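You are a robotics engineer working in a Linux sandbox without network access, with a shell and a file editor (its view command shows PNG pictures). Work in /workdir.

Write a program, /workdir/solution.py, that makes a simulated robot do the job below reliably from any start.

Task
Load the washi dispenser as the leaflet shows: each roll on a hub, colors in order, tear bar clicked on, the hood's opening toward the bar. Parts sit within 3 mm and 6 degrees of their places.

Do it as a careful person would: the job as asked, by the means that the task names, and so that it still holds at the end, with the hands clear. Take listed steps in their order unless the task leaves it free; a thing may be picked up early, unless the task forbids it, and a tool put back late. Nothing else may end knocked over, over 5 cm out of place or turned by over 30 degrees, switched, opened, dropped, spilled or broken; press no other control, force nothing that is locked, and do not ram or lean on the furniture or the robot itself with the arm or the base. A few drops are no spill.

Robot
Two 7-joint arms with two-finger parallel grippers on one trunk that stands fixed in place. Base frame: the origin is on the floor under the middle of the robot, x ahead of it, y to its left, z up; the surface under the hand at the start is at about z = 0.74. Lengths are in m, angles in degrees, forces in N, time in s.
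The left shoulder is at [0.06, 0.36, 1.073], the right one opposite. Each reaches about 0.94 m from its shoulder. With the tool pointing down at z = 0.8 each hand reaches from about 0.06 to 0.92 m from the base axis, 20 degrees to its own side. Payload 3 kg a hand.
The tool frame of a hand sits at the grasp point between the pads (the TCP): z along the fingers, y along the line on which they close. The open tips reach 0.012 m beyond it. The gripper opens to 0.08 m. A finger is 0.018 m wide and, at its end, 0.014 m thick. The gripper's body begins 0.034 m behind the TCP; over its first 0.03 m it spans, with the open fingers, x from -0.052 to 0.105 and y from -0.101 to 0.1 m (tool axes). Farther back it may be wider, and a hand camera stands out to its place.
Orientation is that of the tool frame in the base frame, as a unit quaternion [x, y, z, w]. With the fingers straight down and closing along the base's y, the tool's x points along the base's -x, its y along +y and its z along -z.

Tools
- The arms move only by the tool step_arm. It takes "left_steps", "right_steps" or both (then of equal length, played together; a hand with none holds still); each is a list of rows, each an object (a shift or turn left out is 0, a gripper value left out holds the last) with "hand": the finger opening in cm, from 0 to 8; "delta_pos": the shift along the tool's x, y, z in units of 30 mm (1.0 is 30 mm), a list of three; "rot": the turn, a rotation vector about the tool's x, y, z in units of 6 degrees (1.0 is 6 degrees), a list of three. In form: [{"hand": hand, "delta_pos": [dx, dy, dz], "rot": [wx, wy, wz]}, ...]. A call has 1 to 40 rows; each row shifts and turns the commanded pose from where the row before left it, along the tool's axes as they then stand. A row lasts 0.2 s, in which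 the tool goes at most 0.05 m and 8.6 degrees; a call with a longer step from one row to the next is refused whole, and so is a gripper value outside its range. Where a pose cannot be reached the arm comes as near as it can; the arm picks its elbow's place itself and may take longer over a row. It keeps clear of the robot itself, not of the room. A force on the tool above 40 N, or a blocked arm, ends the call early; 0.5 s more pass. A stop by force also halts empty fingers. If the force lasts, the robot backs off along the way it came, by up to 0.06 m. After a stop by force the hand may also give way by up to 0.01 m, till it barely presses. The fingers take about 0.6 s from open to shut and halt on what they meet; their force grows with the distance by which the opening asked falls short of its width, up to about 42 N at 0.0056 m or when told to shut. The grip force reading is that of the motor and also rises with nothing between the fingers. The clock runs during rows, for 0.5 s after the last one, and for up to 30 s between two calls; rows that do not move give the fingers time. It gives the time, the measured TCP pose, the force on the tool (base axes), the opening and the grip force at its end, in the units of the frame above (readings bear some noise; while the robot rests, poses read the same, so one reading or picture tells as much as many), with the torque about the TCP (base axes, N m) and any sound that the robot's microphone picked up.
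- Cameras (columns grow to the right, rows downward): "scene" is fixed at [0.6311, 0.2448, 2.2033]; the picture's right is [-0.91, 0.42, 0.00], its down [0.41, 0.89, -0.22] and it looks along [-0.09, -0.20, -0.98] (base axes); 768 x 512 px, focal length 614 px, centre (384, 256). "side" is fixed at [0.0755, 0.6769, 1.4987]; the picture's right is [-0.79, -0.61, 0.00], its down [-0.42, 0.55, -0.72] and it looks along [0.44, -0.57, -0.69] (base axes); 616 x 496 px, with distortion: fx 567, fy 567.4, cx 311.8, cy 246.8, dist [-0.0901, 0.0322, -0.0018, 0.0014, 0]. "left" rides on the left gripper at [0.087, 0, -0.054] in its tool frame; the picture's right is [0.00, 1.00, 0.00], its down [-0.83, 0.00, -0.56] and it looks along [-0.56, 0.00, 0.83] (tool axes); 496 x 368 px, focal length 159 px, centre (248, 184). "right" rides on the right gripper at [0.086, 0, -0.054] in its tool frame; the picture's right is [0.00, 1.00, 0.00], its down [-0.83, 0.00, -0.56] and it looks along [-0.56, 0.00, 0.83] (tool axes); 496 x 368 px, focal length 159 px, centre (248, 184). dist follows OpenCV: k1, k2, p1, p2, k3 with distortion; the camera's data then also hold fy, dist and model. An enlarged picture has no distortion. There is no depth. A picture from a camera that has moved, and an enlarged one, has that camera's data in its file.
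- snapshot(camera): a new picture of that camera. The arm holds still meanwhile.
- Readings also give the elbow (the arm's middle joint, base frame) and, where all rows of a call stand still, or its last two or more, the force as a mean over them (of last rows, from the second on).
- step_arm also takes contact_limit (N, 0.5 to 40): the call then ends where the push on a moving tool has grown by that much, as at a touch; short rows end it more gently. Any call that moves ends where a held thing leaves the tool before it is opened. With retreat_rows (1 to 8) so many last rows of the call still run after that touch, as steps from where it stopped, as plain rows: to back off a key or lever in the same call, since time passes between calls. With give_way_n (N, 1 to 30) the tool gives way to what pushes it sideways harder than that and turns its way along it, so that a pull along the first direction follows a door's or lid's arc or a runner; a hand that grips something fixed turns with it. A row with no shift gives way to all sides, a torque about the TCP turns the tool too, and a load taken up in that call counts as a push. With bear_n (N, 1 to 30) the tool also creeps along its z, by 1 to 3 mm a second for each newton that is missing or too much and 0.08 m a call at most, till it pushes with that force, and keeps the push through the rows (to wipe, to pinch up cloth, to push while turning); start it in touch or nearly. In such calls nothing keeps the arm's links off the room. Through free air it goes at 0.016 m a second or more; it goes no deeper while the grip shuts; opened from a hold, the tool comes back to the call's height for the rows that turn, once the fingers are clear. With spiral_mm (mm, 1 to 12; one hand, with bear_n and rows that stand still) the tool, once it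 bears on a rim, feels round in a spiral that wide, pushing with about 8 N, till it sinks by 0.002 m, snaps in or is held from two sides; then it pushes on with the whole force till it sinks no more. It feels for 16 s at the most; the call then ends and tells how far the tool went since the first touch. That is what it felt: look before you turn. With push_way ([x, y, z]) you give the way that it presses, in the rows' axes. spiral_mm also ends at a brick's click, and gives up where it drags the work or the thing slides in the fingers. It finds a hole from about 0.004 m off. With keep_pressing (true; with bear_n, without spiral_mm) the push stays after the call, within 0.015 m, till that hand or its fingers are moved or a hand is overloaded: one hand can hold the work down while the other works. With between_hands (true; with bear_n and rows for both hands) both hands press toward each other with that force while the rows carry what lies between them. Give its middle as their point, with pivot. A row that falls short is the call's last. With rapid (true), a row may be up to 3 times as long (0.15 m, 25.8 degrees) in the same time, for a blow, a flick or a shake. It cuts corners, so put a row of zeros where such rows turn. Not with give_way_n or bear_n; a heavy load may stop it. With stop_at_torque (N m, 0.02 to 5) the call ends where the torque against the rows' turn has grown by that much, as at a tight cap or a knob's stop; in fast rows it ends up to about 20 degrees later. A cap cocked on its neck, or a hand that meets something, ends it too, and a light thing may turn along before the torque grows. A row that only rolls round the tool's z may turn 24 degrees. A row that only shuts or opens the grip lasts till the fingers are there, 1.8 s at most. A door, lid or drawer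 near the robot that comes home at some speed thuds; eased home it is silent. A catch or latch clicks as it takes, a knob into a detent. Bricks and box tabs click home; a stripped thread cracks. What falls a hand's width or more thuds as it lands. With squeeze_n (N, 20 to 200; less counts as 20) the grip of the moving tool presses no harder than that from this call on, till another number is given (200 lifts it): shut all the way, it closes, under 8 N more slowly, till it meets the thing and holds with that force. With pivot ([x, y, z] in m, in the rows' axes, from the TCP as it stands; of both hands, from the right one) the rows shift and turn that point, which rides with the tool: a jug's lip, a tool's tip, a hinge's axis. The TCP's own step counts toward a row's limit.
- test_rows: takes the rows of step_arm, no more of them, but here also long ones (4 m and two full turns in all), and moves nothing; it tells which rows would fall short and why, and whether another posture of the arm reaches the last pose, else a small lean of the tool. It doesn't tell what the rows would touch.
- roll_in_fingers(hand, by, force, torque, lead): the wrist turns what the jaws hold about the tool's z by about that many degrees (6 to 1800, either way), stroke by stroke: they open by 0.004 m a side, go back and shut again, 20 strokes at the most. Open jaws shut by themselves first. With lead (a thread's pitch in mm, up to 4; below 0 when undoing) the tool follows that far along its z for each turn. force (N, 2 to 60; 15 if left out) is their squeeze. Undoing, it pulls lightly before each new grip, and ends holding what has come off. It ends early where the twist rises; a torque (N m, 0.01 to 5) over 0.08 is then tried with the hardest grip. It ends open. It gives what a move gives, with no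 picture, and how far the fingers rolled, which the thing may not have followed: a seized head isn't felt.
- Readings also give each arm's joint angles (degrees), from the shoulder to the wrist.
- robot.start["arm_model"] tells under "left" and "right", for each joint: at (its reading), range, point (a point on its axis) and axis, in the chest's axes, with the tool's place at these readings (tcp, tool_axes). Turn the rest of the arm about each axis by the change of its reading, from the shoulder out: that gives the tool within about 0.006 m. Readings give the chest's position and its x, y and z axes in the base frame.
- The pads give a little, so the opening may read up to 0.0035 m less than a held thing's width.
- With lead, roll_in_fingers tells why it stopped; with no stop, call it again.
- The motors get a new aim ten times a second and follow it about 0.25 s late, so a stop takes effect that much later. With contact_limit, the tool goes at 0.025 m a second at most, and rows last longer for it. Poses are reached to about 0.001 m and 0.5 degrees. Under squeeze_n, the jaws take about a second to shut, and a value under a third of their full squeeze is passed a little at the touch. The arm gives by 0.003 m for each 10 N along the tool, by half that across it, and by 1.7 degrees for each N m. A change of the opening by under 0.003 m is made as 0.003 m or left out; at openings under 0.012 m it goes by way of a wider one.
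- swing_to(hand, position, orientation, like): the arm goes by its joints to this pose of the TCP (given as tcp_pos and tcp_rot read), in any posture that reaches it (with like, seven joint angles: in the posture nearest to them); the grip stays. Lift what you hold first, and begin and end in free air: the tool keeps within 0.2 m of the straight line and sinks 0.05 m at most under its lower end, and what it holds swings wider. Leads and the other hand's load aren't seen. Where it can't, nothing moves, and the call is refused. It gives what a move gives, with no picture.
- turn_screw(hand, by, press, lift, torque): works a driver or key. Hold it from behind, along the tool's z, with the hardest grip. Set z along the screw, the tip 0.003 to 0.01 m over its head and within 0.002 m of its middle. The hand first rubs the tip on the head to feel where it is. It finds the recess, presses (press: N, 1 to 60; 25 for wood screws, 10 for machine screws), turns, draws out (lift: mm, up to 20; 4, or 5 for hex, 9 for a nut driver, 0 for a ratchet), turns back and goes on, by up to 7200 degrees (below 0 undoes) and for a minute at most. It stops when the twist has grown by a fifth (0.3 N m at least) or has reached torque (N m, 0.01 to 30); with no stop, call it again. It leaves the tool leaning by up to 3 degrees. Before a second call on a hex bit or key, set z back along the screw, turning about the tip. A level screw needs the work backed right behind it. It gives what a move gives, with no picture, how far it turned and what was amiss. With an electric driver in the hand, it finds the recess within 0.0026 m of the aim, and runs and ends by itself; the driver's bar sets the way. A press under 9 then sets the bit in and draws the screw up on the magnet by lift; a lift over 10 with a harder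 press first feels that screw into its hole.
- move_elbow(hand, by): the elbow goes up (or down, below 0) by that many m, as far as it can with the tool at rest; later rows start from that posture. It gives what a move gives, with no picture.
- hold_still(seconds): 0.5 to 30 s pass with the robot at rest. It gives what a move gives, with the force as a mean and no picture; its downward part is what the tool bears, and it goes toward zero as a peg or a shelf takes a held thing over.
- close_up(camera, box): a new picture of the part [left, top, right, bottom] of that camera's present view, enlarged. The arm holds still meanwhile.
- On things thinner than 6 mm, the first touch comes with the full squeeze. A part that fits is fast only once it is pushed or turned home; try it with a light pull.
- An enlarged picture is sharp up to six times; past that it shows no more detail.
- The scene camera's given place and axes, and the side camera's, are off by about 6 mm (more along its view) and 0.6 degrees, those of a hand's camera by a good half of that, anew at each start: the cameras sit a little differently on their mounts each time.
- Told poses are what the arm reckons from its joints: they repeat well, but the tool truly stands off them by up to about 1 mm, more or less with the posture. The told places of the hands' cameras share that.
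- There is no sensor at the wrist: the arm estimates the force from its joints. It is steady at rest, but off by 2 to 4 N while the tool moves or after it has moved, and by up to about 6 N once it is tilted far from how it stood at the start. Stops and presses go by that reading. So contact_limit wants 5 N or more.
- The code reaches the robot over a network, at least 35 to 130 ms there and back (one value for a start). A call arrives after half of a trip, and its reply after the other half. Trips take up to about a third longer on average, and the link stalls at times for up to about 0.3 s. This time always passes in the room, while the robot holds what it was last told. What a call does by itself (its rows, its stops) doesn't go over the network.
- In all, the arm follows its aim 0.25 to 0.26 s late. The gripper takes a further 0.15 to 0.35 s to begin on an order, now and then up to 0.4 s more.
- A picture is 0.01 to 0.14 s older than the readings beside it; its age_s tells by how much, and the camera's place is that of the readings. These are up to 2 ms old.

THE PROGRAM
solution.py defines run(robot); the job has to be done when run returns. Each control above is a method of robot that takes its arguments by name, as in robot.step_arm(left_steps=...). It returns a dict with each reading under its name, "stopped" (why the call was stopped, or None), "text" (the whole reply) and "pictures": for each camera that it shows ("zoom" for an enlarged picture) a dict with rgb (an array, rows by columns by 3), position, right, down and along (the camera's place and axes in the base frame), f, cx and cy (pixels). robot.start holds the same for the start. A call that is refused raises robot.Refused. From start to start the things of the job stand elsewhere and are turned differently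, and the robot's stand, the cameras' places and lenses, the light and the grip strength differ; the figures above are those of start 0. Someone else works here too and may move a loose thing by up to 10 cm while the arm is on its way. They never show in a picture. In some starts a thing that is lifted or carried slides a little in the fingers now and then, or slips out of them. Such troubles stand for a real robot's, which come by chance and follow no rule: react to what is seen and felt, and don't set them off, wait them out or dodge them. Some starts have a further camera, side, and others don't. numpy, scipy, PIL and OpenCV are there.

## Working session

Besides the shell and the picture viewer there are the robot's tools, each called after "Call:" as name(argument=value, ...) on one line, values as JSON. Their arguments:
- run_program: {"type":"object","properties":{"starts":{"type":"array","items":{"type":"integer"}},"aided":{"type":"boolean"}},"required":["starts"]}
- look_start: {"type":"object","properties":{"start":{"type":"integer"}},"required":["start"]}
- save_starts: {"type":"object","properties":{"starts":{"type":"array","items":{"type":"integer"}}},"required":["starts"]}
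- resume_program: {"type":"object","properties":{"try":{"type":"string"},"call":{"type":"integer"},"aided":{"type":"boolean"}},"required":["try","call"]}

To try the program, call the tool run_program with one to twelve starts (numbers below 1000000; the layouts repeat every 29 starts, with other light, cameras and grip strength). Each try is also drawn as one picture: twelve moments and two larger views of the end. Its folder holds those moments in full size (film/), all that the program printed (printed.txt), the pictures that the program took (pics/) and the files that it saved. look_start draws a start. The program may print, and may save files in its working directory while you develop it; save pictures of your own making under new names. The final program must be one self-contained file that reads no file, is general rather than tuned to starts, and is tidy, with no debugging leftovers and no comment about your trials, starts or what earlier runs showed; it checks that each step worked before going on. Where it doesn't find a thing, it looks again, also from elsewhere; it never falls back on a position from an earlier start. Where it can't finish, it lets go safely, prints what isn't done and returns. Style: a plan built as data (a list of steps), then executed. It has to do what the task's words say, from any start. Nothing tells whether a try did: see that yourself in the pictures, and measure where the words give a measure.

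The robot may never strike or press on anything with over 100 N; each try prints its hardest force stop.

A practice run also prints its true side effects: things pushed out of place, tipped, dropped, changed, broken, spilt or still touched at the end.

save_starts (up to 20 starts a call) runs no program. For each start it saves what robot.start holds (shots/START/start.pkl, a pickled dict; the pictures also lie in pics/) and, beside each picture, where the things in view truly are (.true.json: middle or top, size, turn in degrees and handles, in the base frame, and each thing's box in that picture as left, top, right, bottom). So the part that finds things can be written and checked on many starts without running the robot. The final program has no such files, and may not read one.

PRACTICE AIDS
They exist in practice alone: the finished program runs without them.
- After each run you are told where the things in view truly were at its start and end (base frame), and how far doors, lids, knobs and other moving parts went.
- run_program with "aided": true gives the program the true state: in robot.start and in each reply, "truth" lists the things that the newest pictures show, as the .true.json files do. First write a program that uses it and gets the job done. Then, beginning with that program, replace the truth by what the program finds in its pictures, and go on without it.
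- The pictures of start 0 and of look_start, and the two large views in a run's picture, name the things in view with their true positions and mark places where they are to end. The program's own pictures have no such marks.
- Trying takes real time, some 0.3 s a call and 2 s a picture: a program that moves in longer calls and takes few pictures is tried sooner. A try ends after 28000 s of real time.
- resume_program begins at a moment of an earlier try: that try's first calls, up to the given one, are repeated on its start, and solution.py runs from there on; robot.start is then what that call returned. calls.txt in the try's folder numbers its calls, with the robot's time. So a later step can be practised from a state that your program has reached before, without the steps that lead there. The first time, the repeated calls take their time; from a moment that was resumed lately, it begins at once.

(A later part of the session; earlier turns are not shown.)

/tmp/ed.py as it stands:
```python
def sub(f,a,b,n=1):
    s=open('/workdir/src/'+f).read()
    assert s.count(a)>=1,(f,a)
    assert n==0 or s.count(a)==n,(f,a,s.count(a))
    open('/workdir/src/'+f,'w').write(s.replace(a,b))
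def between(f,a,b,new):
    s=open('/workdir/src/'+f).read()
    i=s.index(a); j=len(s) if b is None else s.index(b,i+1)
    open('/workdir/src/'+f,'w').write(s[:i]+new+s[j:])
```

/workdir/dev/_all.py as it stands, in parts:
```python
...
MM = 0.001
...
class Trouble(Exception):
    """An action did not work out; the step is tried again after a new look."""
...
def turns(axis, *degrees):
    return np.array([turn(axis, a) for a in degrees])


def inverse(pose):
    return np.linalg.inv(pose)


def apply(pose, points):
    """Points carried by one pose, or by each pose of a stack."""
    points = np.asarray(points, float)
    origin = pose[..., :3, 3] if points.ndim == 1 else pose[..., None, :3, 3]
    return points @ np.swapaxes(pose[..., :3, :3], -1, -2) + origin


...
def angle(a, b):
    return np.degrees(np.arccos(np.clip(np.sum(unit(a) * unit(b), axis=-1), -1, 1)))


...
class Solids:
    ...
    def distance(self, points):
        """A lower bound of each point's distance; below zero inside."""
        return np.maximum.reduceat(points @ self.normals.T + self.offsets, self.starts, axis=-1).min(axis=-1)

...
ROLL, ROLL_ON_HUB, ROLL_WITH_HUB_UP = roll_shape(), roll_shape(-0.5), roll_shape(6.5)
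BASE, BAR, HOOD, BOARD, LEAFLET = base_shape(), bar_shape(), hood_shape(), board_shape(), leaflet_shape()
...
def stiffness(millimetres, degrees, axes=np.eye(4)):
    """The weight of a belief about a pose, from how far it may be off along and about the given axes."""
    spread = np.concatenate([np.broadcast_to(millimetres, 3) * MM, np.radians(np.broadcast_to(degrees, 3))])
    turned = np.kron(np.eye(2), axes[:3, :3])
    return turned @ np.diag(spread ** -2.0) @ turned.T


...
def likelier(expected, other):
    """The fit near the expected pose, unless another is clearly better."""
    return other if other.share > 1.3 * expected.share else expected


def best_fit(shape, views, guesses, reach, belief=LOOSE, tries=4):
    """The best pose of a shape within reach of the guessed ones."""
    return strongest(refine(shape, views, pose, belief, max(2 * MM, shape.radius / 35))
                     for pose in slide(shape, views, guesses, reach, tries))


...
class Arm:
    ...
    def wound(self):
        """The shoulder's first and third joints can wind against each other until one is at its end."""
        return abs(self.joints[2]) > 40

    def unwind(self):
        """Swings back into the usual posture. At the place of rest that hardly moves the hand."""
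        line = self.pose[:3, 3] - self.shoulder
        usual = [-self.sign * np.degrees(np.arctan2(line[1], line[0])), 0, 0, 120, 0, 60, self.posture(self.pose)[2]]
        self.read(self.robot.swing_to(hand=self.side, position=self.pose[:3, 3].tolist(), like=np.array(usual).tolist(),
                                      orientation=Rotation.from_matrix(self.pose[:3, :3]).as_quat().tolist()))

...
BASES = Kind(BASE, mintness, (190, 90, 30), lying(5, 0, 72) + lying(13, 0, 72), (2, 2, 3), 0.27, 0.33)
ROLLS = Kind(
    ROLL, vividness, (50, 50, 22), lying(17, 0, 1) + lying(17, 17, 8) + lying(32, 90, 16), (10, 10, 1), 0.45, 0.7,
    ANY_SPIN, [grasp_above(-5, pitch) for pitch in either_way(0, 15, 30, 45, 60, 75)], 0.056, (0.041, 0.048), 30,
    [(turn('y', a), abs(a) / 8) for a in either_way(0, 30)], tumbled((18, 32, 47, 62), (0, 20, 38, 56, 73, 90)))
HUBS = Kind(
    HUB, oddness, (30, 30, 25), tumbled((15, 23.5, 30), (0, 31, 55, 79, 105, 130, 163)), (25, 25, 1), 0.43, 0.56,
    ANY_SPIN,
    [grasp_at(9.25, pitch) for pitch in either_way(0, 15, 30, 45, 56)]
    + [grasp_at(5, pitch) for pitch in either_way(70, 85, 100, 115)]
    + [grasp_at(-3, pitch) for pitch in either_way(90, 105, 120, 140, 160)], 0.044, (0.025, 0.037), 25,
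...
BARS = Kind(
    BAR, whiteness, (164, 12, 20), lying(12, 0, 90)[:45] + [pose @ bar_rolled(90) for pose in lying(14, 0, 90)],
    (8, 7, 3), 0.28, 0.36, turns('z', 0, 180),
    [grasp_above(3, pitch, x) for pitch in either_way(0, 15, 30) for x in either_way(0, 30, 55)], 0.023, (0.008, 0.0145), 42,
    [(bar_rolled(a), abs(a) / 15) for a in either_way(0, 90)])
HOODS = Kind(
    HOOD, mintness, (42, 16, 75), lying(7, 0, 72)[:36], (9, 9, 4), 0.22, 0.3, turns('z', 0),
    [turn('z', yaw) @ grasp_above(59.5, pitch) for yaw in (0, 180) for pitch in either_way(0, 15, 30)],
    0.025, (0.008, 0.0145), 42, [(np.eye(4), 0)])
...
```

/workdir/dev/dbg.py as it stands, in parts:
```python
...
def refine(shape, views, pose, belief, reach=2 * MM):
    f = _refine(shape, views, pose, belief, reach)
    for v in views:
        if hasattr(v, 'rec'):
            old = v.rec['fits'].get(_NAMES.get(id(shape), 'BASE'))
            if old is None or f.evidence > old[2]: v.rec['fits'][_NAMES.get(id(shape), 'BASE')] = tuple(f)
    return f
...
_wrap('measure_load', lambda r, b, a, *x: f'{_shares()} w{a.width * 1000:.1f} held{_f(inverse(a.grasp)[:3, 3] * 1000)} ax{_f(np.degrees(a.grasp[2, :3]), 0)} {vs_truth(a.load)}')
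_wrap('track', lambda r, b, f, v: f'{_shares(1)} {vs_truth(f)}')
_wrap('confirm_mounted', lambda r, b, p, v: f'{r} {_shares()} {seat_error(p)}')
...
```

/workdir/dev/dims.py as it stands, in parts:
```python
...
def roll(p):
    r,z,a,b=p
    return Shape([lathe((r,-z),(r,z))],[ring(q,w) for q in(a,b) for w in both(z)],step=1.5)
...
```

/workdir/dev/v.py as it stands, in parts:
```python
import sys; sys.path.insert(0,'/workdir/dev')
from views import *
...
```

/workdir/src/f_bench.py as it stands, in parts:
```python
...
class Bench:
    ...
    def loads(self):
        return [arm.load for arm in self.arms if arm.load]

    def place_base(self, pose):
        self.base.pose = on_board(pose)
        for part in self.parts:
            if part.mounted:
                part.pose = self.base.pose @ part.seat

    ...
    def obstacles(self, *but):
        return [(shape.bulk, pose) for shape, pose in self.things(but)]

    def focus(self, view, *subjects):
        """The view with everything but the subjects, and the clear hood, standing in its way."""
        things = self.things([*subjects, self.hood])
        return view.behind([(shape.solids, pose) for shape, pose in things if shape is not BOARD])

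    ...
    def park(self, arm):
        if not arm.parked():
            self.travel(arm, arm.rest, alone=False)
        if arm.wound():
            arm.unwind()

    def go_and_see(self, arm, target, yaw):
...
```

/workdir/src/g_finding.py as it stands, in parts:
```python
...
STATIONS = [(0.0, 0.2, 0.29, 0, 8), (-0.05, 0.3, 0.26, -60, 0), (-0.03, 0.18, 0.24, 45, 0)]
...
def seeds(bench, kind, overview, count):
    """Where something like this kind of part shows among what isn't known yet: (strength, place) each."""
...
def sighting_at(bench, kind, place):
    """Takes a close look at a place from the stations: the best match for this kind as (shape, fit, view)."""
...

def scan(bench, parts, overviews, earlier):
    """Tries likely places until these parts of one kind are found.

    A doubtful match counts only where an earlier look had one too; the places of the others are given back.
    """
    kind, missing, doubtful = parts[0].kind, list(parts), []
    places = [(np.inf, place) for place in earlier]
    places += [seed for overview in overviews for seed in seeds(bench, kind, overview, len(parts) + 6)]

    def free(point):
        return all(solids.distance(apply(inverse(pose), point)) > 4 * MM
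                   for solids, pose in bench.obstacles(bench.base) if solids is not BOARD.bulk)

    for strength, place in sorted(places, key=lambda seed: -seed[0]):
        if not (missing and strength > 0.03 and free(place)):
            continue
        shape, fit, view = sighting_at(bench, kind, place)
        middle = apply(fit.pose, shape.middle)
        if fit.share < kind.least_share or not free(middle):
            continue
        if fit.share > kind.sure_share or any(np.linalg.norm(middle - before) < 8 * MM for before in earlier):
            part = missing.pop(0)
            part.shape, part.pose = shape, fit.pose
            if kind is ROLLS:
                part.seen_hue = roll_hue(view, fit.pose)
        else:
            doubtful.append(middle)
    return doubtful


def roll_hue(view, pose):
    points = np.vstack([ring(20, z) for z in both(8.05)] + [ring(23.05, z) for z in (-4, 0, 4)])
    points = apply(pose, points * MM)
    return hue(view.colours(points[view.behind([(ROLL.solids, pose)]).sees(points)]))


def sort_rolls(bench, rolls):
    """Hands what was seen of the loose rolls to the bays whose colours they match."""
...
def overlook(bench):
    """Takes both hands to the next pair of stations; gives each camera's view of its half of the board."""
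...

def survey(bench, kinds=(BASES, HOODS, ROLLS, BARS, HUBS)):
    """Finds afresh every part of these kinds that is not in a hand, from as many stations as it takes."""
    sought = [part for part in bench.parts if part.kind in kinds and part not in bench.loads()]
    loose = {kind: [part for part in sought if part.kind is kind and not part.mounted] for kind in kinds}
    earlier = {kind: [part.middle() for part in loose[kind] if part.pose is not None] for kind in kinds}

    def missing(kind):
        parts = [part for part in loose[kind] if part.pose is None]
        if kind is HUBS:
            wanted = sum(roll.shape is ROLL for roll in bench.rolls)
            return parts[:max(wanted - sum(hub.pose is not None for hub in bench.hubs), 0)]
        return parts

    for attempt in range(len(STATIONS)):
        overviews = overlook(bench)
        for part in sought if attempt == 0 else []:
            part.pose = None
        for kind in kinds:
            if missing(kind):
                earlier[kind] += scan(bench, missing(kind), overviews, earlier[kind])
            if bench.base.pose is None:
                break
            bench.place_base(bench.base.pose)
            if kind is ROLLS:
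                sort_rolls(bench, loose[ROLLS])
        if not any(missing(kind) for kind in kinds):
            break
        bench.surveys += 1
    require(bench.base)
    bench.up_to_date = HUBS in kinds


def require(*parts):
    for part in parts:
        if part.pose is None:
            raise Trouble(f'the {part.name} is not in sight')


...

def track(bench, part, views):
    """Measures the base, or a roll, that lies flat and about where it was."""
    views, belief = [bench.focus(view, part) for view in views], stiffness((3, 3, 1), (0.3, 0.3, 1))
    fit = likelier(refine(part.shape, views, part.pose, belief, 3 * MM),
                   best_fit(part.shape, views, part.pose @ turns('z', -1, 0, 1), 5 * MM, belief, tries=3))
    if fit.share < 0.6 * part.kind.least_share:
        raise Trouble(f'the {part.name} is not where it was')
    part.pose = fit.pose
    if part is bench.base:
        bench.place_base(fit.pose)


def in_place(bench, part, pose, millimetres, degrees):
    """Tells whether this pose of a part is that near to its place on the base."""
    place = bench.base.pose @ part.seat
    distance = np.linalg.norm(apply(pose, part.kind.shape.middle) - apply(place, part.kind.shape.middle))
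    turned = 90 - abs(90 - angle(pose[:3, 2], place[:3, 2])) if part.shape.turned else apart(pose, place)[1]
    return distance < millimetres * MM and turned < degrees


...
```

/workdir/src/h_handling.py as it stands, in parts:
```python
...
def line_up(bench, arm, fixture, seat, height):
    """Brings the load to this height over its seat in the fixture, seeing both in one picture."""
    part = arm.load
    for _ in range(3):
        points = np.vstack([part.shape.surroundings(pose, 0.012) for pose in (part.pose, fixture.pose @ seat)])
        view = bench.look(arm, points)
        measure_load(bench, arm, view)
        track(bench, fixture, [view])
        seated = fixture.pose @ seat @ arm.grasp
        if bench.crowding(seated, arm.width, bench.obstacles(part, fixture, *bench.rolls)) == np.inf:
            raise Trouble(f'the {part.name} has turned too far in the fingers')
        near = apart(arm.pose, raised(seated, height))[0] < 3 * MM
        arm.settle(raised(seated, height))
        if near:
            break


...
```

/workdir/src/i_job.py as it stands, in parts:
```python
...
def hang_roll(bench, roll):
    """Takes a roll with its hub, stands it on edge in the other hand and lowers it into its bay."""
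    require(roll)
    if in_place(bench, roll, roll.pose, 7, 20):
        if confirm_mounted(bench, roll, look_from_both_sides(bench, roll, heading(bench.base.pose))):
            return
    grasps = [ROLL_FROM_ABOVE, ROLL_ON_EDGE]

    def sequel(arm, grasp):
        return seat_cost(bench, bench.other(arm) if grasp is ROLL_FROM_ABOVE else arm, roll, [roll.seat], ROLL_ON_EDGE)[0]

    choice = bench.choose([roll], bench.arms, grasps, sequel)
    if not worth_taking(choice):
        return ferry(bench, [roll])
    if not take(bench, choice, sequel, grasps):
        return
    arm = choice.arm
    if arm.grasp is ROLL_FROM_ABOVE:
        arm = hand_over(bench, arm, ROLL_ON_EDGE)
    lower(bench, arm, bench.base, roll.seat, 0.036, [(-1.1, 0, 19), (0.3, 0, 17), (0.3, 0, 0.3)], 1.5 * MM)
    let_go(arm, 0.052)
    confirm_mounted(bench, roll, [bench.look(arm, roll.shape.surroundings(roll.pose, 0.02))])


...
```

```bash
cd /workdir; cp -r src dev/src_020; cat > /tmp/e.py <<'EOF'
import sys; sys.path.insert(0,'/workdir/dev')
from ed import *
sub('i_job.py',"(0.3, 0, 0.3)], 1.5 * MM)","(0.3, 0, 0.3)], 4 * MM)")
sub('f_bench.py',"""        if arm.wound():
            arm.unwind()
""","""        for _ in range(3):
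            if arm.wound():
                arm.unwind()
""")
between('g_finding.py',"def scan(","def roll_hue",'''def agree(shape, a, b):
    """Tells whether two sightings of a thing agree on its place and on the line of its axis."""
    axis = 2 if shape.turned else 0
    return (np.linalg.norm(apply(a, shape.middle) - apply(b, shape.middle)) < 8 * MM
            and abs(angle(a[:3, axis], b[:3, axis]) - 90) > 70)


def scan(bench, parts, overviews, earlier):
    """Tries likely places until these parts of one kind are found.

    A doubtful match counts only where it agrees with an earlier sighting; the others are given back.
    """
    kind, missing, doubtful = parts[0].kind, list(parts), []
    places = [(np.inf, apply(pose, kind.shape.middle)) for pose in earlier]
    places += [seed for overview in overviews for seed in seeds(bench, kind, overview, len(parts) + 6)]

    def free(point):
        return all(solids.distance(apply(inverse(pose), point)) > 4 * MM
                   for solids, pose in bench.obstacles(bench.base) if solids is not BOARD.bulk)

    for strength, place in sorted(places, key=lambda seed: -seed[0]):
        if not (missing and strength > 0.03 and free(place)):
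            continue
        shape, fit, view = sighting_at(bench, kind, place)
        if fit.share < 0.8 * kind.least_share or not free(apply(fit.pose, shape.middle)):
            continue
        if fit.share > kind.sure_share or any(agree(kind.shape, fit.pose, before) for before in earlier):
            part = missing.pop(0)
            part.shape, part.pose = shape, fit.pose
            if kind is ROLLS:
                part.seen_hue = roll_hue(view, fit.pose)
        else:
            doubtful.append(fit.pose)
    return doubtful


''')
between('g_finding.py',"def survey(","def require",'''def survey(bench, kinds=(BASES, HOODS, ROLLS, BARS, HUBS)):
    """Finds afresh every part of these kinds that is not in a hand, from as many stations as it takes."""
    sought = [part for part in bench.parts if part.kind in kinds and part not in bench.loads()]
    loose = {kind: [part for part in sought if part.kind is kind and not part.mounted] for kind in kinds}
    earlier = {kind: [part.pose for part in loose[kind] if part.pose is not None] for kind in kinds}

    def missing(kind):
        parts = [part for part in loose[kind] if part.pose is None]
        if kind is HUBS:
            wanted = sum(roll.shape is ROLL for roll in bench.rolls)
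            return parts[:max(wanted - sum(hub.pose is not None for hub in bench.hubs), 0)]
        return parts

    bench.up_to_date, overviews = False, overlook(bench)
    for part in sought:
        part.pose = None
    for kind in kinds:
        for attempt in range(len(STATIONS)):
            if not missing(kind):
                break
            if attempt > 0:
                bench.surveys += 1
                overviews = overlook(bench)
            earlier[kind] += scan(bench, missing(kind), overviews, earlier[kind])
            if kind is ROLLS:
                sort_rolls(bench, loose[ROLLS])
        require(bench.base)
        bench.place_base(bench.base.pose)
    bench.up_to_date = HUBS in kinds


''')
between('g_finding.py',"def track(","def in_place",'''def track(bench, part, views, must_show=True):
    """Measures the base, or a roll, that lies flat and about where it was."""
    views, belief = [bench.focus(view, part) for view in views], stiffness((3, 3, 1), (0.3, 0.3, 1))
    fit = likelier(refine(part.shape, views, part.pose, belief, 3 * MM),
                   best_fit(part.shape, views, part.pose @ turns('z', -1, 0, 1), 5 * MM, belief, tries=3))
    if fit.share > 0.6 * part.kind.least_share:
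        part.pose = fit.pose
        bench.place_base(bench.base.pose)
    elif must_show:
        raise Trouble(f'the {part.name} is not where it was')


''')
sub('h_handling.py',"""    for _ in range(3):
        points = np.vstack([part.shape""","""    for attempt in range(3):
        points = np.vstack([part.shape""")
sub('h_handling.py',"track(bench, fixture, [view])","track(bench, fixture, [view], must_show=attempt == 0)")
EOF
python /tmp/e.py; sed -i "s/_wrap('track', lambda r, b, f, v:/_wrap('track', lambda r, b, f, v, *x:/" dev/dbg.py; dev/build.sh
```

```text
1937 solution.py
```

Call:
run_program(starts=[9,31,32,36,44,45,47,48,49,50,51,52], aided=true)

```text
start 9: the program ran to its end; ended at 789 s after 630 calls; force stops 0; side effects: none; picture: runs/021_start9/film.png
truly, at the start (base frame, m): dispenser base middle [0.399, 0.013, 0.773], turned -90.0 degrees; tape hub middle [0.243, -0.273, 0.763], turned -115.0 degrees; wide washi roll middle [0.544, 0.039, 0.755], turned -84.0 degrees; tape hub middle [0.356, -0.32, 0.763], turned 157.0 degrees; wide washi roll middle [0.515, -0.082, 0.757], turned -142.0 degrees; tape hub middle [0.527, -0.27, 0.763], turned -156.0 degrees; wide washi roll middle [0.4, 0.306, 0.757], turned -52.0 degrees; tape hub middle [0.251, 0.004, 0.763], turned 80.0 degrees; wide washi roll middle [0.281, 0.086, 0.757], turned -138.0 degrees; tape hub middle [0.312, -0.257, 0.763], turned 146.0 degrees; wide washi roll middle [0.253, 0.346, 0.757], turned 75.0 degrees; dispenser hood middle [0.437, 0.188, 0.785], turned -7.0 degrees; tear bar middle [0.468, -0.232, 0.763], turned -90.0 degrees; dispenser leaflet middle [0.698, 0.019, 0.873], turned -91.0 degrees; dispenser board middle [0.387,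 0.013, 0.749], turned -90.0 degrees
truly, at the end (base frame, m): dispenser base middle [0.399, 0.013, 0.773], turned -90.0 degrees; tape hub middle [0.406, 0.077, 0.789], turned 0.0 degrees; wide washi roll middle [0.406, 0.076, 0.788], turned 0.0 degrees; tape hub middle [0.406, 0.044, 0.789], turned -180.0 degrees; wide washi roll middle [0.406, 0.044, 0.788], turned -180.0 degrees; tape hub middle [0.407, -0.02, 0.789], turned 0.0 degrees; wide washi roll middle [0.407, 0.012, 0.788], turned -180.0 degrees; tape hub middle [0.407, 0.012, 0.789], turned 0.0 degrees; wide washi roll middle [0.407, -0.021, 0.788], turned -180.0 degrees; tape hub middle [0.253, 0.346, 0.763], turned 80.0 degrees; wide washi roll middle [0.253, 0.346, 0.757], turned 75.0 degrees; dispenser hood middle [0.437, 0.188, 0.785], turned -7.0 degrees; tear bar middle [0.468, -0.232, 0.763], turned -90.0 degrees; caddy middle [0.435, -0.73, 0.757], turned -90.0 degrees; burnisher middle [0.285, -0.69, 0.752], turned -86.0 degrees
hang roll 5 in its bay: the right arm has no way to its goal
hang roll 5 in its bay: the right arm has no way to its goal
hang roll 5 in its bay: the right arm has no way to its goal
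hang roll 5 in its bay: the right arm has no way to its goal
Not done: hang roll 5 in its bay; click the tear bar on; put the hood on

start 31: the program ran to its end; ended at 945 s after 664 calls; force stops 0; side effects: none; picture: runs/021_start31/film.png
truly, at the start (base frame, m): dispenser base middle [0.57, 0.029, 0.773], turned 138.0 degrees; tape hub middle [0.439, -0.354, 0.755], turned 13.0 degrees; wide washi roll middle [0.728, -0.012, 0.757], turned -57.0 degrees; tape hub middle [0.625, -0.208, 0.763], turned -121.0 degrees; wide washi roll middle [0.756, 0.156, 0.755], turned 38.0 degrees; tape hub middle [0.555, -0.266, 0.763], turned 116.0 degrees; wide washi roll middle [0.435, 0.3, 0.753], turned 112.0 degrees; tape hub middle [0.534, -0.134, 0.763], turned 20.0 degrees; wide washi roll middle [0.513, 0.438, 0.755], turned -121.0 degrees; tape hub middle [0.721, -0.177, 0.763], turned 172.0 degrees; wide washi roll middle [0.543, 0.246, 0.757], turned 159.0 degrees; dispenser hood middle [0.66, 0.293, 0.785], turned 81.0 degrees; tear bar middle [0.68, -0.195, 0.763], turned -90.0 degrees; dispenser board middle [0.6, 0.05, 0.749], turned -90.0 degrees; dispenser leaflet middle [0.912, 0.101, 0.873], turned -87.0 degrees
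truly, at the end (base frame, m): dispenser base middle [0.57, 0.029, 0.773], turned 138.0 degrees; tape hub middle [0.516, 0.067, 0.789], turned -132.0 degrees; wide washi roll middle [0.613, -0.019, 0.788], turned 48.0 degrees; tape hub middle [0.589, 0.002, 0.789], turned -132.0 degrees; wide washi roll middle [0.589, 0.002, 0.788], turned 48.0 degrees; tape hub middle [0.564, 0.023, 0.789], turned 48.0 degrees; wide washi roll middle [0.564, 0.023, 0.788], turned 48.0 degrees; tape hub middle [0.541, 0.045, 0.789], turned 48.0 degrees; wide washi roll middle [0.541, 0.045, 0.788], turned 48.0 degrees; tape hub middle [0.613, -0.02, 0.789], turned 48.0 degrees; wide washi roll middle [0.516, 0.067, 0.788], turned -132.0 degrees; dispenser hood middle [0.565, 0.023, 0.797], turned 139.0 degrees; tear bar middle [0.595, 0.057, 0.781], turned -42.0 degrees; burnisher middle [0.485, -0.64, 0.752], turned -86.0 degrees; caddy middle [0.635, -0.68, 0.757], turned -90.0 degrees
hang roll 5 in its bay: the roll 5 is not where it was
The dispenser is loaded.

start 32: the program ran to its end; ended at 1025 s after 754 calls; force stops 0; side effects: none; picture: runs/021_start32/film.png
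truly, at the start (base frame, m): dispenser base middle [0.475, -0.162, 0.773], turned -174.0 degrees; tape hub middle [0.617, -0.258, 0.763], turned -174.0 degrees; wide washi roll middle [0.54, 0.112, 0.757], turned -133.0 degrees; tape hub middle [0.533, -0.449, 0.763], turned -141.0 degrees; wide washi roll middle [0.345, 0.082, 0.756], turned -37.0 degrees; tape hub middle [0.439, -0.507, 0.755], turned -131.0 degrees; wide washi roll middle [0.367, -0.027, 0.757], turned -176.0 degrees; tape hub middle [0.317, -0.306, 0.754], turned -88.0 degrees; wide washi roll middle [0.385, 0.232, 0.757], turned 89.0 degrees; tape hub middle [0.442, -0.372, 0.763], turned -151.0 degrees; wide washi roll middle [0.655, 0.104, 0.756], turned -48.0 degrees; dispenser hood middle [0.522, 0.267, 0.785], turned 163.0 degrees; tear bar middle [0.381, -0.492, 0.756], turned -100.0 degrees; dispenser board middle [0.5, -0.1, 0.749], turned -90.0 degrees; dispenser leaflet middle [0.812, -0.114, 0.873], turned -92.0 degrees
truly, at the end (base frame, m): dispenser base middle [0.475, -0.16, 0.773], turned -175.0 degrees; tape hub middle [0.54, -0.163, 0.789], turned 95.0 degrees; wide washi roll middle [0.539, -0.164, 0.788], turned 95.0 degrees; tape hub middle [0.475, -0.169, 0.789], turned 95.0 degrees; wide washi roll middle [0.507, -0.166, 0.788], turned -85.0 degrees; tape hub middle [0.443, -0.171, 0.789], turned 95.0 degrees; wide washi roll middle [0.475, -0.169, 0.788], turned 95.0 degrees; tape hub middle [0.411, -0.173, 0.789], turned 95.0 degrees; wide washi roll middle [0.443, -0.171, 0.788], turned 95.0 degrees; tape hub middle [0.507, -0.166, 0.789], turned -85.0 degrees; wide washi roll middle [0.41, -0.173, 0.788], turned 95.0 degrees; dispenser hood middle [0.476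, -0.168, 0.797], turned -175.0 degrees; tear bar middle [0.472, -0.124, 0.781], turned 5.0 degrees; caddy middle [0.535, -0.83, 0.757], turned -90.0 degrees; burnisher middle [0.385, -0.79, 0.752], turned -86.0 degrees
put a hub into roll 3: the hub is not where it was
put a hub into roll 5: the left arm has no way to its goal
put a hub into roll 5: the right arm has no way to its goal
put a hub into roll 5: the left arm has no way to its goal
The dispenser is loaded.

start 36: the program ran to its end; ended at 748 s after 527 calls; force stops 0; side effects: none; picture: runs/021_start36/film.png
truly, at the start (base frame, m): dispenser base middle [0.56, 0.027, 0.773], turned 130.0 degrees; tape hub middle [0.491, -0.197, 0.763], turned -157.0 degrees; wide washi roll middle [0.705, 0.011, 0.757], turned 25.0 degrees; tape hub middle [0.504, -0.395, 0.755], turned 6.0 degrees; wide washi roll middle [0.517, 0.246, 0.757], turned 11.0 degrees; tape hub middle [0.647, -0.307, 0.763], turned 126.0 degrees; wide washi roll middle [0.548, 0.388, 0.757], turned 97.0 degrees; tape hub middle [0.598, -0.125, 0.763], turned 26.0 degrees; wide washi roll middle [0.604, 0.203, 0.757], turned 161.0 degrees; tape hub middle [0.53, -0.272, 0.763], turned -63.0 degrees; wide washi roll middle [0.458, 0.351, 0.754], turned 116.0 degrees; dispenser hood middle [0.736, 0.335, 0.784], turned -21.0 degrees; tear bar middle [0.698, -0.235, 0.763], turned -90.0 degrees; dispenser board middle [0.62, 0.011, 0.749], turned -90.0 degrees
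truly, at the end (base frame, m): dispenser base middle [0.559, 0.027, 0.773], turned 130.0 degrees; tape hub middle [0.594, -0.028, 0.789], turned -140.0 degrees; wide washi roll middle [0.594, -0.027, 0.788], turned 40.0 degrees; tape hub middle [0.511, 0.072, 0.789], turned -140.0 degrees; wide washi roll middle [0.574, -0.003, 0.788], turned 40.0 degrees; tape hub middle [0.574, -0.003, 0.789], turned -140.0 degrees; wide washi roll middle [0.553, 0.022, 0.788], turned -140.0 degrees; tape hub middle [0.553, 0.022, 0.789], turned 40.0 degrees; wide washi roll middle [0.532, 0.047, 0.788], turned -140.0 degrees; tape hub middle [0.532, 0.047, 0.789], turned -140.0 degrees; wide washi roll middle [0.511, 0.072, 0.788], turned -140.0 degrees; dispenser hood middle [0.553, 0.022, 0.797], turned 130.0 degrees; tear bar middle [0.588, 0.051, 0.781], turned -50.0 degrees; burnisher middle [0.485, -0.69, 0.752], turned -86.0 degrees; caddy middle [0.635, -0.73, 0.757], turned -90.0 degrees
The dispenser is loaded.

start 44: the program ran to its end; ended at 1057 s after 712 calls; force stops 0; side effects: none; picture: runs/021_start44/film.png
truly, at the start (base frame, m): dispenser base middle [0.536, 0.165, 0.773], turned 165.0 degrees; tape hub middle [0.619, -0.01, 0.763], turned -10.0 degrees; wide washi roll middle [0.382, 0.094, 0.757], turned -88.0 degrees; tape hub middle [0.376, -0.138, 0.763], turned -55.0 degrees; wide washi roll middle [0.343, 0.023, 0.755], turned 130.0 degrees; tape hub middle [0.363, -0.311, 0.755], turned -19.0 degrees; wide washi roll middle [0.338, 0.388, 0.754], turned 10.0 degrees; tape hub middle [0.518, -0.009, 0.763], turned 3.0 degrees; wide washi roll middle [0.339, 0.235, 0.754], turned 76.0 degrees; tape hub middle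 [0.566, -0.163, 0.763], turned 112.0 degrees; wide washi roll middle [0.434, 0.487, 0.755], turned -136.0 degrees; dispenser hood middle [0.592, 0.413, 0.785], turned -130.0 degrees; tear bar middle [0.5, -0.267, 0.755], turned -7.0 degrees; dispenser board middle [0.5, 0.1, 0.749], turned -90.0 degrees; dispenser leaflet middle [0.812, 0.016, 0.873], turned -102.0 degrees
truly, at the end (base frame, m): dispenser base middle [0.536, 0.165, 0.773], turned 165.0 degrees; tape hub middle [0.596, 0.14, 0.789], turned -105.0 degrees; wide washi roll middle [0.596, 0.14, 0.788], turned 75.0 degrees; tape hub middle [0.533, 0.157, 0.789], turned 75.0 degrees; wide washi roll middle [0.565, 0.149, 0.788], turned 75.0 degrees; tape hub middle [0.47, 0.174, 0.789], turned 75.0 degrees; wide washi roll middle [0.533, 0.157, 0.788], turned 75.0 degrees; tape hub middle [0.565, 0.149, 0.789], turned 75.0 degrees; wide washi roll middle [0.503, 0.165, 0.788], turned 76.0 degrees; tape hub middle [0.503, 0.165, 0.789], turned 76.0 degrees; wide washi roll middle [0.47, 0.174, 0.788], turned -105.0 degrees; dispenser hood middle [0.535, 0.158, 0.797], turned 165.0 degrees; tear bar middle [0.545, 0.201, 0.781], turned 165.0 degrees; caddy middle [0.535, -0.63, 0.757], turned -90.0 degrees; burnisher middle [0.385, -0.59, 0.752], turned -86.0 degrees
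put the hood on: the hood does not go into its place
put the hood on: the hood does not go into its place
The dispenser is loaded.

start 45: the program ran to its end; ended at 894 s after 632 calls; force stops 0; side effects: none; picture: runs/021_start45/film.png
truly, at the start (base frame, m): dispenser base middle [0.617, 0.037, 0.773], turned 9.0 degrees; tape hub middle [0.697, -0.067, 0.763], turned 148.0 degrees; wide washi roll middle [0.488, 0.412, 0.753], turned -146.0 degrees; tape hub middle [0.662, -0.262, 0.763], turned -139.0 degrees; wide washi roll middle [0.617, 0.406, 0.757], turned -128.0 degrees; tape hub middle [0.57, -0.274, 0.763], turned 63.0 degrees; wide washi roll middle [0.659, 0.312, 0.757], turned -146.0 degrees; tape hub middle [0.807, -0.031, 0.763], turned -106.0 degrees; wide washi roll middle [0.543, 0.157, 0.757], turned -52.0 degrees; tape hub middle [0.67, -0.172, 0.763], turned -7.0 degrees; wide washi roll middle [0.49, 0.243, 0.753], turned -150.0 degrees; dispenser hood middle [0.745, 0.336, 0.785], turned -89.0 degrees; tear bar middle [0.76, -0.198, 0.763], turned -126.0 degrees; burnisher middle [0.535, -0.59, 0.752], turned -86.0 degrees; dispenser board middle [0.658, 0.09, 0.749], turned -89.0 degrees; caddy middle [0.685, -0.63, 0.757], turned -90.0 degrees
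truly, at the end (base frame, m): dispenser base middle [0.617, 0.036, 0.773], turned 10.0 degrees; tape hub middle [0.552, 0.032, 0.789], turned 100.0 degrees; wide washi roll middle [0.552, 0.032, 0.788], turned -80.0 degrees; tape hub middle [0.679, 0.055, 0.789], turned 100.0 degrees; wide washi roll middle [0.584, 0.039, 0.788], turned -80.0 degrees; tape hub middle [0.583, 0.039, 0.789], turned 100.0 degrees; wide washi roll middle [0.615, 0.044, 0.788], turned -80.0 degrees; tape hub middle [0.647, 0.05, 0.789], turned 100.0 degrees; wide washi roll middle [0.648, 0.05, 0.788], turned 100.0 degrees; tape hub middle [0.615, 0.044, 0.789], turned 100.0 degrees; wide washi roll middle [0.679, 0.055, 0.788], turned 100.0 degrees; dispenser hood middle [0.616, 0.044, 0.797], turned 10.0 degrees; tear bar middle [0.623, 0.0, 0.781], turned -170.0 degrees; burnisher middle [0.535, -0.59, 0.752], turned -86.0 degrees; caddy middle [0.685, -0.63, 0.757], turned -90.0 degrees
put a hub into roll 1: the hub is not where it was
The dispenser is loaded.

start 47: the program ran to its end; ended at 881 s after 650 calls; force stops 0; side effects: none; picture: runs/021_start47/film.png
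truly, at the start (base frame, m): dispenser base middle [0.628, 0.078, 0.773], turned -47.0 degrees; tape hub middle [0.618, -0.063, 0.763], turned -111.0 degrees; wide washi roll middle [0.815, 0.257, 0.753], turned 172.0 degrees; tape hub middle [0.586, -0.161, 0.763], turned -10.0 degrees; wide washi roll middle [0.615, 0.396, 0.757], turned -92.0 degrees; tape hub middle [0.514, -0.226, 0.763], turned -149.0 degrees; wide washi roll middle [0.701, 0.277, 0.757], turned 80.0 degrees; tape hub middle [0.731, -0.076, 0.763], turned 163.0 degrees; wide washi roll middle [0.563, 0.479, 0.757], turned -10.0 degrees; tape hub middle [0.617, -0.272, 0.763], turned 105.0 degrees; wide washi roll middle [0.485, 0.091, 0.753], turned 97.0 degrees; dispenser hood middle [0.772, 0.422, 0.784], turned 18.0 degrees; tear bar middle [0.786, -0.168, 0.755], turned -3.0 degrees; dispenser board middle [0.65, 0.1, 0.749], turned -90.0 degrees; dispenser leaflet middle [0.95, 0.1, 0.873], turned -90.0 degrees; burnisher middle [0.535, -0.59, 0.752], turned -86.0 degrees
truly, at the end (base frame, m): dispenser base middle [0.628, 0.078, 0.773], turned -47.0 degrees; tape hub middle [0.679, 0.036, 0.789], turned -137.0 degrees; wide washi roll middle [0.59, 0.13, 0.788], turned -137.0 degrees; tape hub middle [0.635, 0.083, 0.789], turned -137.0 degrees; wide washi roll middle [0.613, 0.107, 0.788], turned 43.0 degrees; tape hub middle [0.59, 0.13, 0.789], turned -137.0 degrees; wide washi roll middle [0.635, 0.082, 0.788], turned -137.0 degrees; tape hub middle [0.612, 0.107, 0.789], turned 43.0 degrees; wide washi roll middle [0.657, 0.059, 0.788], turned -137.0 degrees; tape hub middle [0.657, 0.06, 0.789], turned -137.0 degrees; wide washi roll middle [0.679, 0.036, 0.788], turned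 -137.0 degrees; dispenser hood middle [0.634, 0.083, 0.797], turned -47.0 degrees; tear bar middle [0.601, 0.052, 0.781], turned 133.0 degrees; burnisher middle [0.535, -0.59, 0.752], turned -86.0 degrees; caddy middle [0.685, -0.63, 0.757], turned -90.0 degrees
The dispenser is loaded.

start 48: the program ran to its end; ended at 884 s after 604 calls; force stops 0; side effects: none; picture: runs/021_start48/film.png
truly, at the start (base frame, m): dispenser base middle [0.669, -0.159, 0.773], turned 21.0 degrees; tape hub middle [0.83, -0.323, 0.763], turned -178.0 degrees; wide washi roll middle [0.859, 0.031, 0.754], turned 126.0 degrees; tape hub middle [0.704, -0.404, 0.763], turned -28.0 degrees; wide washi roll middle [0.642, 0.128, 0.757], turned -50.0 degrees; tape hub middle [0.66, -0.462, 0.763], turned -163.0 degrees; wide washi roll middle [0.534, 0.182, 0.753], turned 36.0 degrees; tape hub middle [0.56, -0.015, 0.763], turned 173.0 degrees; wide washi roll middle [0.597, 0.269, 0.757], turned 141.0 degrees; tape hub middle [0.573, -0.438, 0.763], turned -137.0 degrees; wide washi roll middle [0.758, 0.044, 0.757], turned -42.0 degrees; dispenser hood middle [0.845, 0.208, 0.783], turned -21.0 degrees; tear bar middle [0.786, -0.445, 0.758], turned -58.0 degrees; dispenser board middle [0.7, -0.1, 0.749], turned -90.0 degrees
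truly, at the end (base frame, m): dispenser base middle [0.669, -0.16, 0.773], turned 21.0 degrees; tape hub middle [0.665, -0.152, 0.789], turned 111.0 degrees; wide washi roll middle [0.606, -0.175, 0.788], turned 111.0 degrees; tape hub middle [0.727, -0.129, 0.789], turned 111.0 degrees; wide washi roll middle [0.636, -0.163, 0.788], turned 111.0 degrees; tape hub middle [0.636, -0.163, 0.789], turned -69.0 degrees; wide washi roll middle [0.665, -0.152, 0.788], turned -69.0 degrees; tape hub middle [0.606, -0.175, 0.789], turned -69.0 degrees; wide washi roll middle [0.697, -0.141, 0.788], turned -69.0 degrees; tape hub middle [0.697, -0.141, 0.789], turned 111.0 degrees; wide washi roll middle [0.728, -0.129, 0.788], turned -69.0 degrees; dispenser hood middle [0.666, -0.152, 0.797], turned 20.0 degrees; tear bar middle [0.682, -0.194, 0.781], turned 21.0 degrees; burnisher middle [0.585, -0.79, 0.752], turned -86.0 degrees; caddy middle [0.735, -0.83, 0.757], turned -90.0 degrees
The dispenser is loaded.

start 49: the program ran to its end; ended at 899 s after 577 calls; force stops 0; side effects: none; picture: runs/021_start49/film.png
truly, at the start (base frame, m): dispenser base middle [0.662, -0.05, 0.773], turned -90.0 degrees; tape hub middle [0.539, -0.011, 0.763], turned -134.0 degrees; wide washi roll middle [0.628, 0.286, 0.757], turned 79.0 degrees; tape hub middle [0.664, -0.403, 0.763], turned -120.0 degrees; wide washi roll middle [0.564, 0.176, 0.757], turned 91.0 degrees; tape hub middle [0.586, -0.344, 0.763], turned -178.0 degrees; wide washi roll middle [0.767, -0.019, 0.757], turned 112.0 degrees; tape hub middle [0.548, -0.092, 0.763], turned 173.0 degrees; wide washi roll middle [0.489, 0.322, 0.754], turned -101.0 degrees; tape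 hub middle [0.75, -0.311, 0.763], turned 164.0 degrees; wide washi roll middle [0.489, 0.091, 0.754], turned 3.0 degrees; dispenser hood middle [0.723, 0.206, 0.785], turned 102.0 degrees; tear bar middle [0.506, -0.29, 0.755], turned 89.0 degrees; dispenser board middle [0.65, -0.05, 0.749], turned -90.0 degrees; burnisher middle [0.535, -0.74, 0.752], turned -86.0 degrees
truly, at the end (base frame, m): dispenser base middle [0.661, -0.05, 0.773], turned -90.0 degrees; tape hub middle [0.669, -0.018, 0.789], turned -180.0 degrees; wide washi roll middle [0.669, 0.014, 0.788], turned 0.0 degrees; tape hub middle [0.669, 0.014, 0.789], turned 0.0 degrees; wide washi roll middle [0.669, -0.018, 0.788], turned -180.0 degrees; tape hub middle [0.67, -0.116, 0.789], turned 0.0 degrees; wide washi roll middle [0.67, -0.051, 0.788], turned -180.0 degrees; tape hub middle [0.67, -0.051, 0.789], turned -180.0 degrees; wide washi roll middle [0.669, -0.083, 0.788], turned -180.0 degrees; tape hub middle [0.669, -0.083, 0.789], turned -180.0 degrees; wide washi roll middle [0.67, -0.116, 0.788], turned 0.0 degrees; dispenser hood middle [0.669, -0.05, 0.797], turned -90.0 degrees; tear bar middle [0.624, -0.05, 0.781], turned 90.0 degrees; burnisher middle [0.535, -0.74, 0.752], turned -86.0 degrees; caddy middle [0.685, -0.78, 0.757], turned -90.0 degrees
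The dispenser is loaded.

start 50: the program ran to its end; ended at 981 s after 754 calls; force stops 0; side effects: none; picture: runs/021_start50/film.png
truly, at the start (base frame, m): dispenser base middle [0.414, 0.053, 0.773], turned 170.0 degrees; tape hub middle [0.405, -0.043, 0.763], turned -76.0 degrees; wide washi roll middle [0.619, 0.049, 0.757], turned -148.0 degrees; tape hub middle [0.531, -0.216, 0.763], turned -46.0 degrees; wide washi roll middle [0.343, 0.367, 0.755], turned 103.0 degrees; tape hub middle [0.417, -0.36, 0.754], turned 72.0 degrees; wide washi roll middle [0.414, 0.316, 0.757], turned 79.0 degrees; tape hub middle [0.624, -0.12, 0.763], turned -91.0 degrees; wide washi roll middle [0.472, 0.401, 0.757], turned 28.0 degrees; tape hub middle [0.481, -0.287, 0.763], turned -106.0 degrees; wide washi roll middle [0.407, 0.239, 0.757], turned -143.0 degrees; dispenser hood middle [0.661, 0.312, 0.784], turned -87.0 degrees; tear bar middle [0.635, -0.249, 0.755], turned 64.0 degrees; dispenser board middle [0.5, 0.05, 0.749], turned -90.0 degrees; dispenser leaflet middle [0.8, 0.05, 0.873], turned -90.0 degrees
truly, at the end (base frame, m): dispenser base middle [0.414, 0.053, 0.773], turned 170.0 degrees; tape hub middle [0.381, 0.05, 0.789], turned 80.0 degrees; wide washi roll middle [0.476, 0.034, 0.788], turned -100.0 degrees; tape hub middle [0.349, 0.057, 0.789], turned 79.0 degrees; wide washi roll middle [0.444, 0.04, 0.788], turned -100.0 degrees; tape hub middle [0.412, 0.045, 0.789], turned -100.0 degrees; wide washi roll middle [0.412, 0.045, 0.788], turned 80.0 degrees; tape hub middle [0.476, 0.034, 0.789], turned -100.0 degrees; wide washi roll middle [0.38, 0.051, 0.788], turned 80.0 degrees; tape hub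 middle [0.444, 0.04, 0.789], turned 80.0 degrees; wide washi roll middle [0.348, 0.057, 0.788], turned -101.0 degrees; dispenser hood middle [0.413, 0.046, 0.797], turned 170.0 degrees; tear bar middle [0.421, 0.089, 0.781], turned 170.0 degrees; caddy middle [0.535, -0.68, 0.757], turned -90.0 degrees; burnisher middle [0.385, -0.64, 0.752], turned -86.0 degrees
put a hub into roll 2: the right arm has no way to its goal
put a hub into roll 2: the right arm has no way to its goal
put a hub into roll 2: the hub is not where it was
hang roll 3 in its bay: the other hand does not see the roll 3
The dispenser is loaded.

start 51: the program ran to its end; ended at 821 s after 580 calls; force stops 0; side effects: none; picture: runs/021_start51/film.png
truly, at the start (base frame, m): dispenser base middle [0.709, 0.01, 0.773], turned 27.0 degrees; tape hub middle [0.568, -0.017, 0.763], turned -10.0 degrees; wide washi roll middle [0.657, 0.327, 0.757], turned 94.0 degrees; tape hub middle [0.639, -0.363, 0.755], turned 177.0 degrees; wide washi roll middle [0.604, 0.179, 0.757], turned -134.0 degrees; tape hub middle [0.581, -0.316, 0.763], turned 162.0 degrees; wide washi roll middle [0.562, 0.085, 0.757], turned 178.0 degrees; tape hub middle [0.524, -0.222, 0.755], turned -73.0 degrees; wide washi roll middle [0.762, 0.212, 0.757], turned 110.0 degrees; tape hub middle [0.699, -0.324, 0.763], turned -135.0 degrees; wide washi roll middle [0.543, 0.418, 0.755], turned 71.0 degrees; dispenser hood middle [0.794, 0.37, 0.785], turned -47.0 degrees; tear bar middle [0.724, -0.233, 0.762], turned 15.0 degrees
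truly, at the end (base frame, m): dispenser base middle [0.71, 0.008, 0.773], turned 26.0 degrees; tape hub middle [0.649, -0.014, 0.789], turned -64.0 degrees; wide washi roll middle [0.649, -0.013, 0.788], turned -64.0 degrees; tape hub middle [0.736, 0.029, 0.789], turned 116.0 degrees; wide washi roll middle [0.678, 0.002, 0.788], turned 116.0 degrees; tape hub middle [0.707, 0.016, 0.789], turned 116.0 degrees; wide washi roll middle [0.707, 0.016, 0.788], turned -64.0 degrees; tape hub middle [0.764, 0.044, 0.789], turned -63.0 degrees; wide washi roll middle [0.737, 0.029, 0.788], turned -64.0 degrees; tape hub middle [0.678, 0.001, 0.789], turned -63.0 degrees; wide washi roll middle [0.764, 0.044, 0.788], turned 116.0 degrees; dispenser hood middle [0.707, 0.014, 0.797], turned 26.0 degrees; tear bar middle [0.726, -0.025, 0.781], turned 27.0 degrees; burnisher middle [0.585, -0.64, 0.752], turned -86.0 degrees; caddy middle [0.735, -0.68, 0.757], turned -90.0 degrees
put a hub into roll 5: the hub does not sit in the fingers as it should
The dispenser is loaded.

start 52: the program ran to its end; ended at 963 s after 682 calls; force stops 0; side effects: none; picture: runs/021_start52/film.png
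truly, at the start (base frame, m): dispenser base middle [0.675, -0.08, 0.773], turned -103.0 degrees; tape hub middle [0.556, -0.169, 0.764], turned 45.0 degrees; wide washi roll middle [0.651, 0.229, 0.757], turned -18.0 degrees; tape hub middle [0.701, -0.394, 0.763], turned 90.0 degrees; wide washi roll middle [0.494, -0.117, 0.754], turned -37.0 degrees; tape hub middle [0.512, -0.348, 0.763], turned 109.0 degrees; wide washi roll middle [0.624, 0.344, 0.755], turned -135.0 degrees; tape hub middle [0.774, -0.238, 0.763], turned -20.0 degrees; wide washi roll middle [0.515, 0.126, 0.757], turned 140.0 degrees; tape hub middle [0.591, -0.276, 0.763], turned 146.0 degrees; wide washi roll middle [0.5, 0.317, 0.754], turned 153.0 degrees; dispenser hood middle [0.801, 0.262, 0.783], turned -152.0 degrees; tear bar middle [0.795, -0.364, 0.755], turned -49.0 degrees; dispenser board middle [0.657, -0.044, 0.749], turned -91.0 degrees; burnisher middle [0.535, -0.74, 0.752], turned -86.0 degrees
truly, at the end (base frame, m): dispenser base middle [0.677, -0.081, 0.773], turned -101.0 degrees; tape hub middle [0.672, -0.145, 0.789], turned 169.0 degrees; wide washi roll middle [0.697, -0.019, 0.788], turned -11.0 degrees; tape hub middle [0.697, -0.019, 0.789], turned 169.0 degrees; wide washi roll middle [0.691, -0.051, 0.788], turned 169.0 degrees; tape hub middle [0.679, -0.114, 0.789], turned -11.0 degrees; wide washi roll middle [0.685, -0.082, 0.788], turned -11.0 degrees; tape hub middle [0.691, -0.051, 0.789], turned -11.0 degrees; wide washi roll middle [0.678, -0.114, 0.788], turned 168.0 degrees; tape hub middle [0.685, -0.082, 0.789], turned -11.0 degrees; wide washi roll middle [0.672, -0.146, 0.788], turned 169.0 degrees; dispenser hood middle [0.686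, -0.082, 0.797], turned -101.0 degrees; tear bar middle [0.64, -0.074, 0.781], turned -101.0 degrees; burnisher middle [0.535, -0.74, 0.752], turned -86.0 degrees; caddy middle [0.685, -0.78, 0.757], turned -90.0 degrees
put the hood on: the left arm did not get where it was sent (stopped in row 4 (left hand): the held thing left the tool; the comma
put the hood on: the hood does not go into its place
The dispenser is loaded.
```

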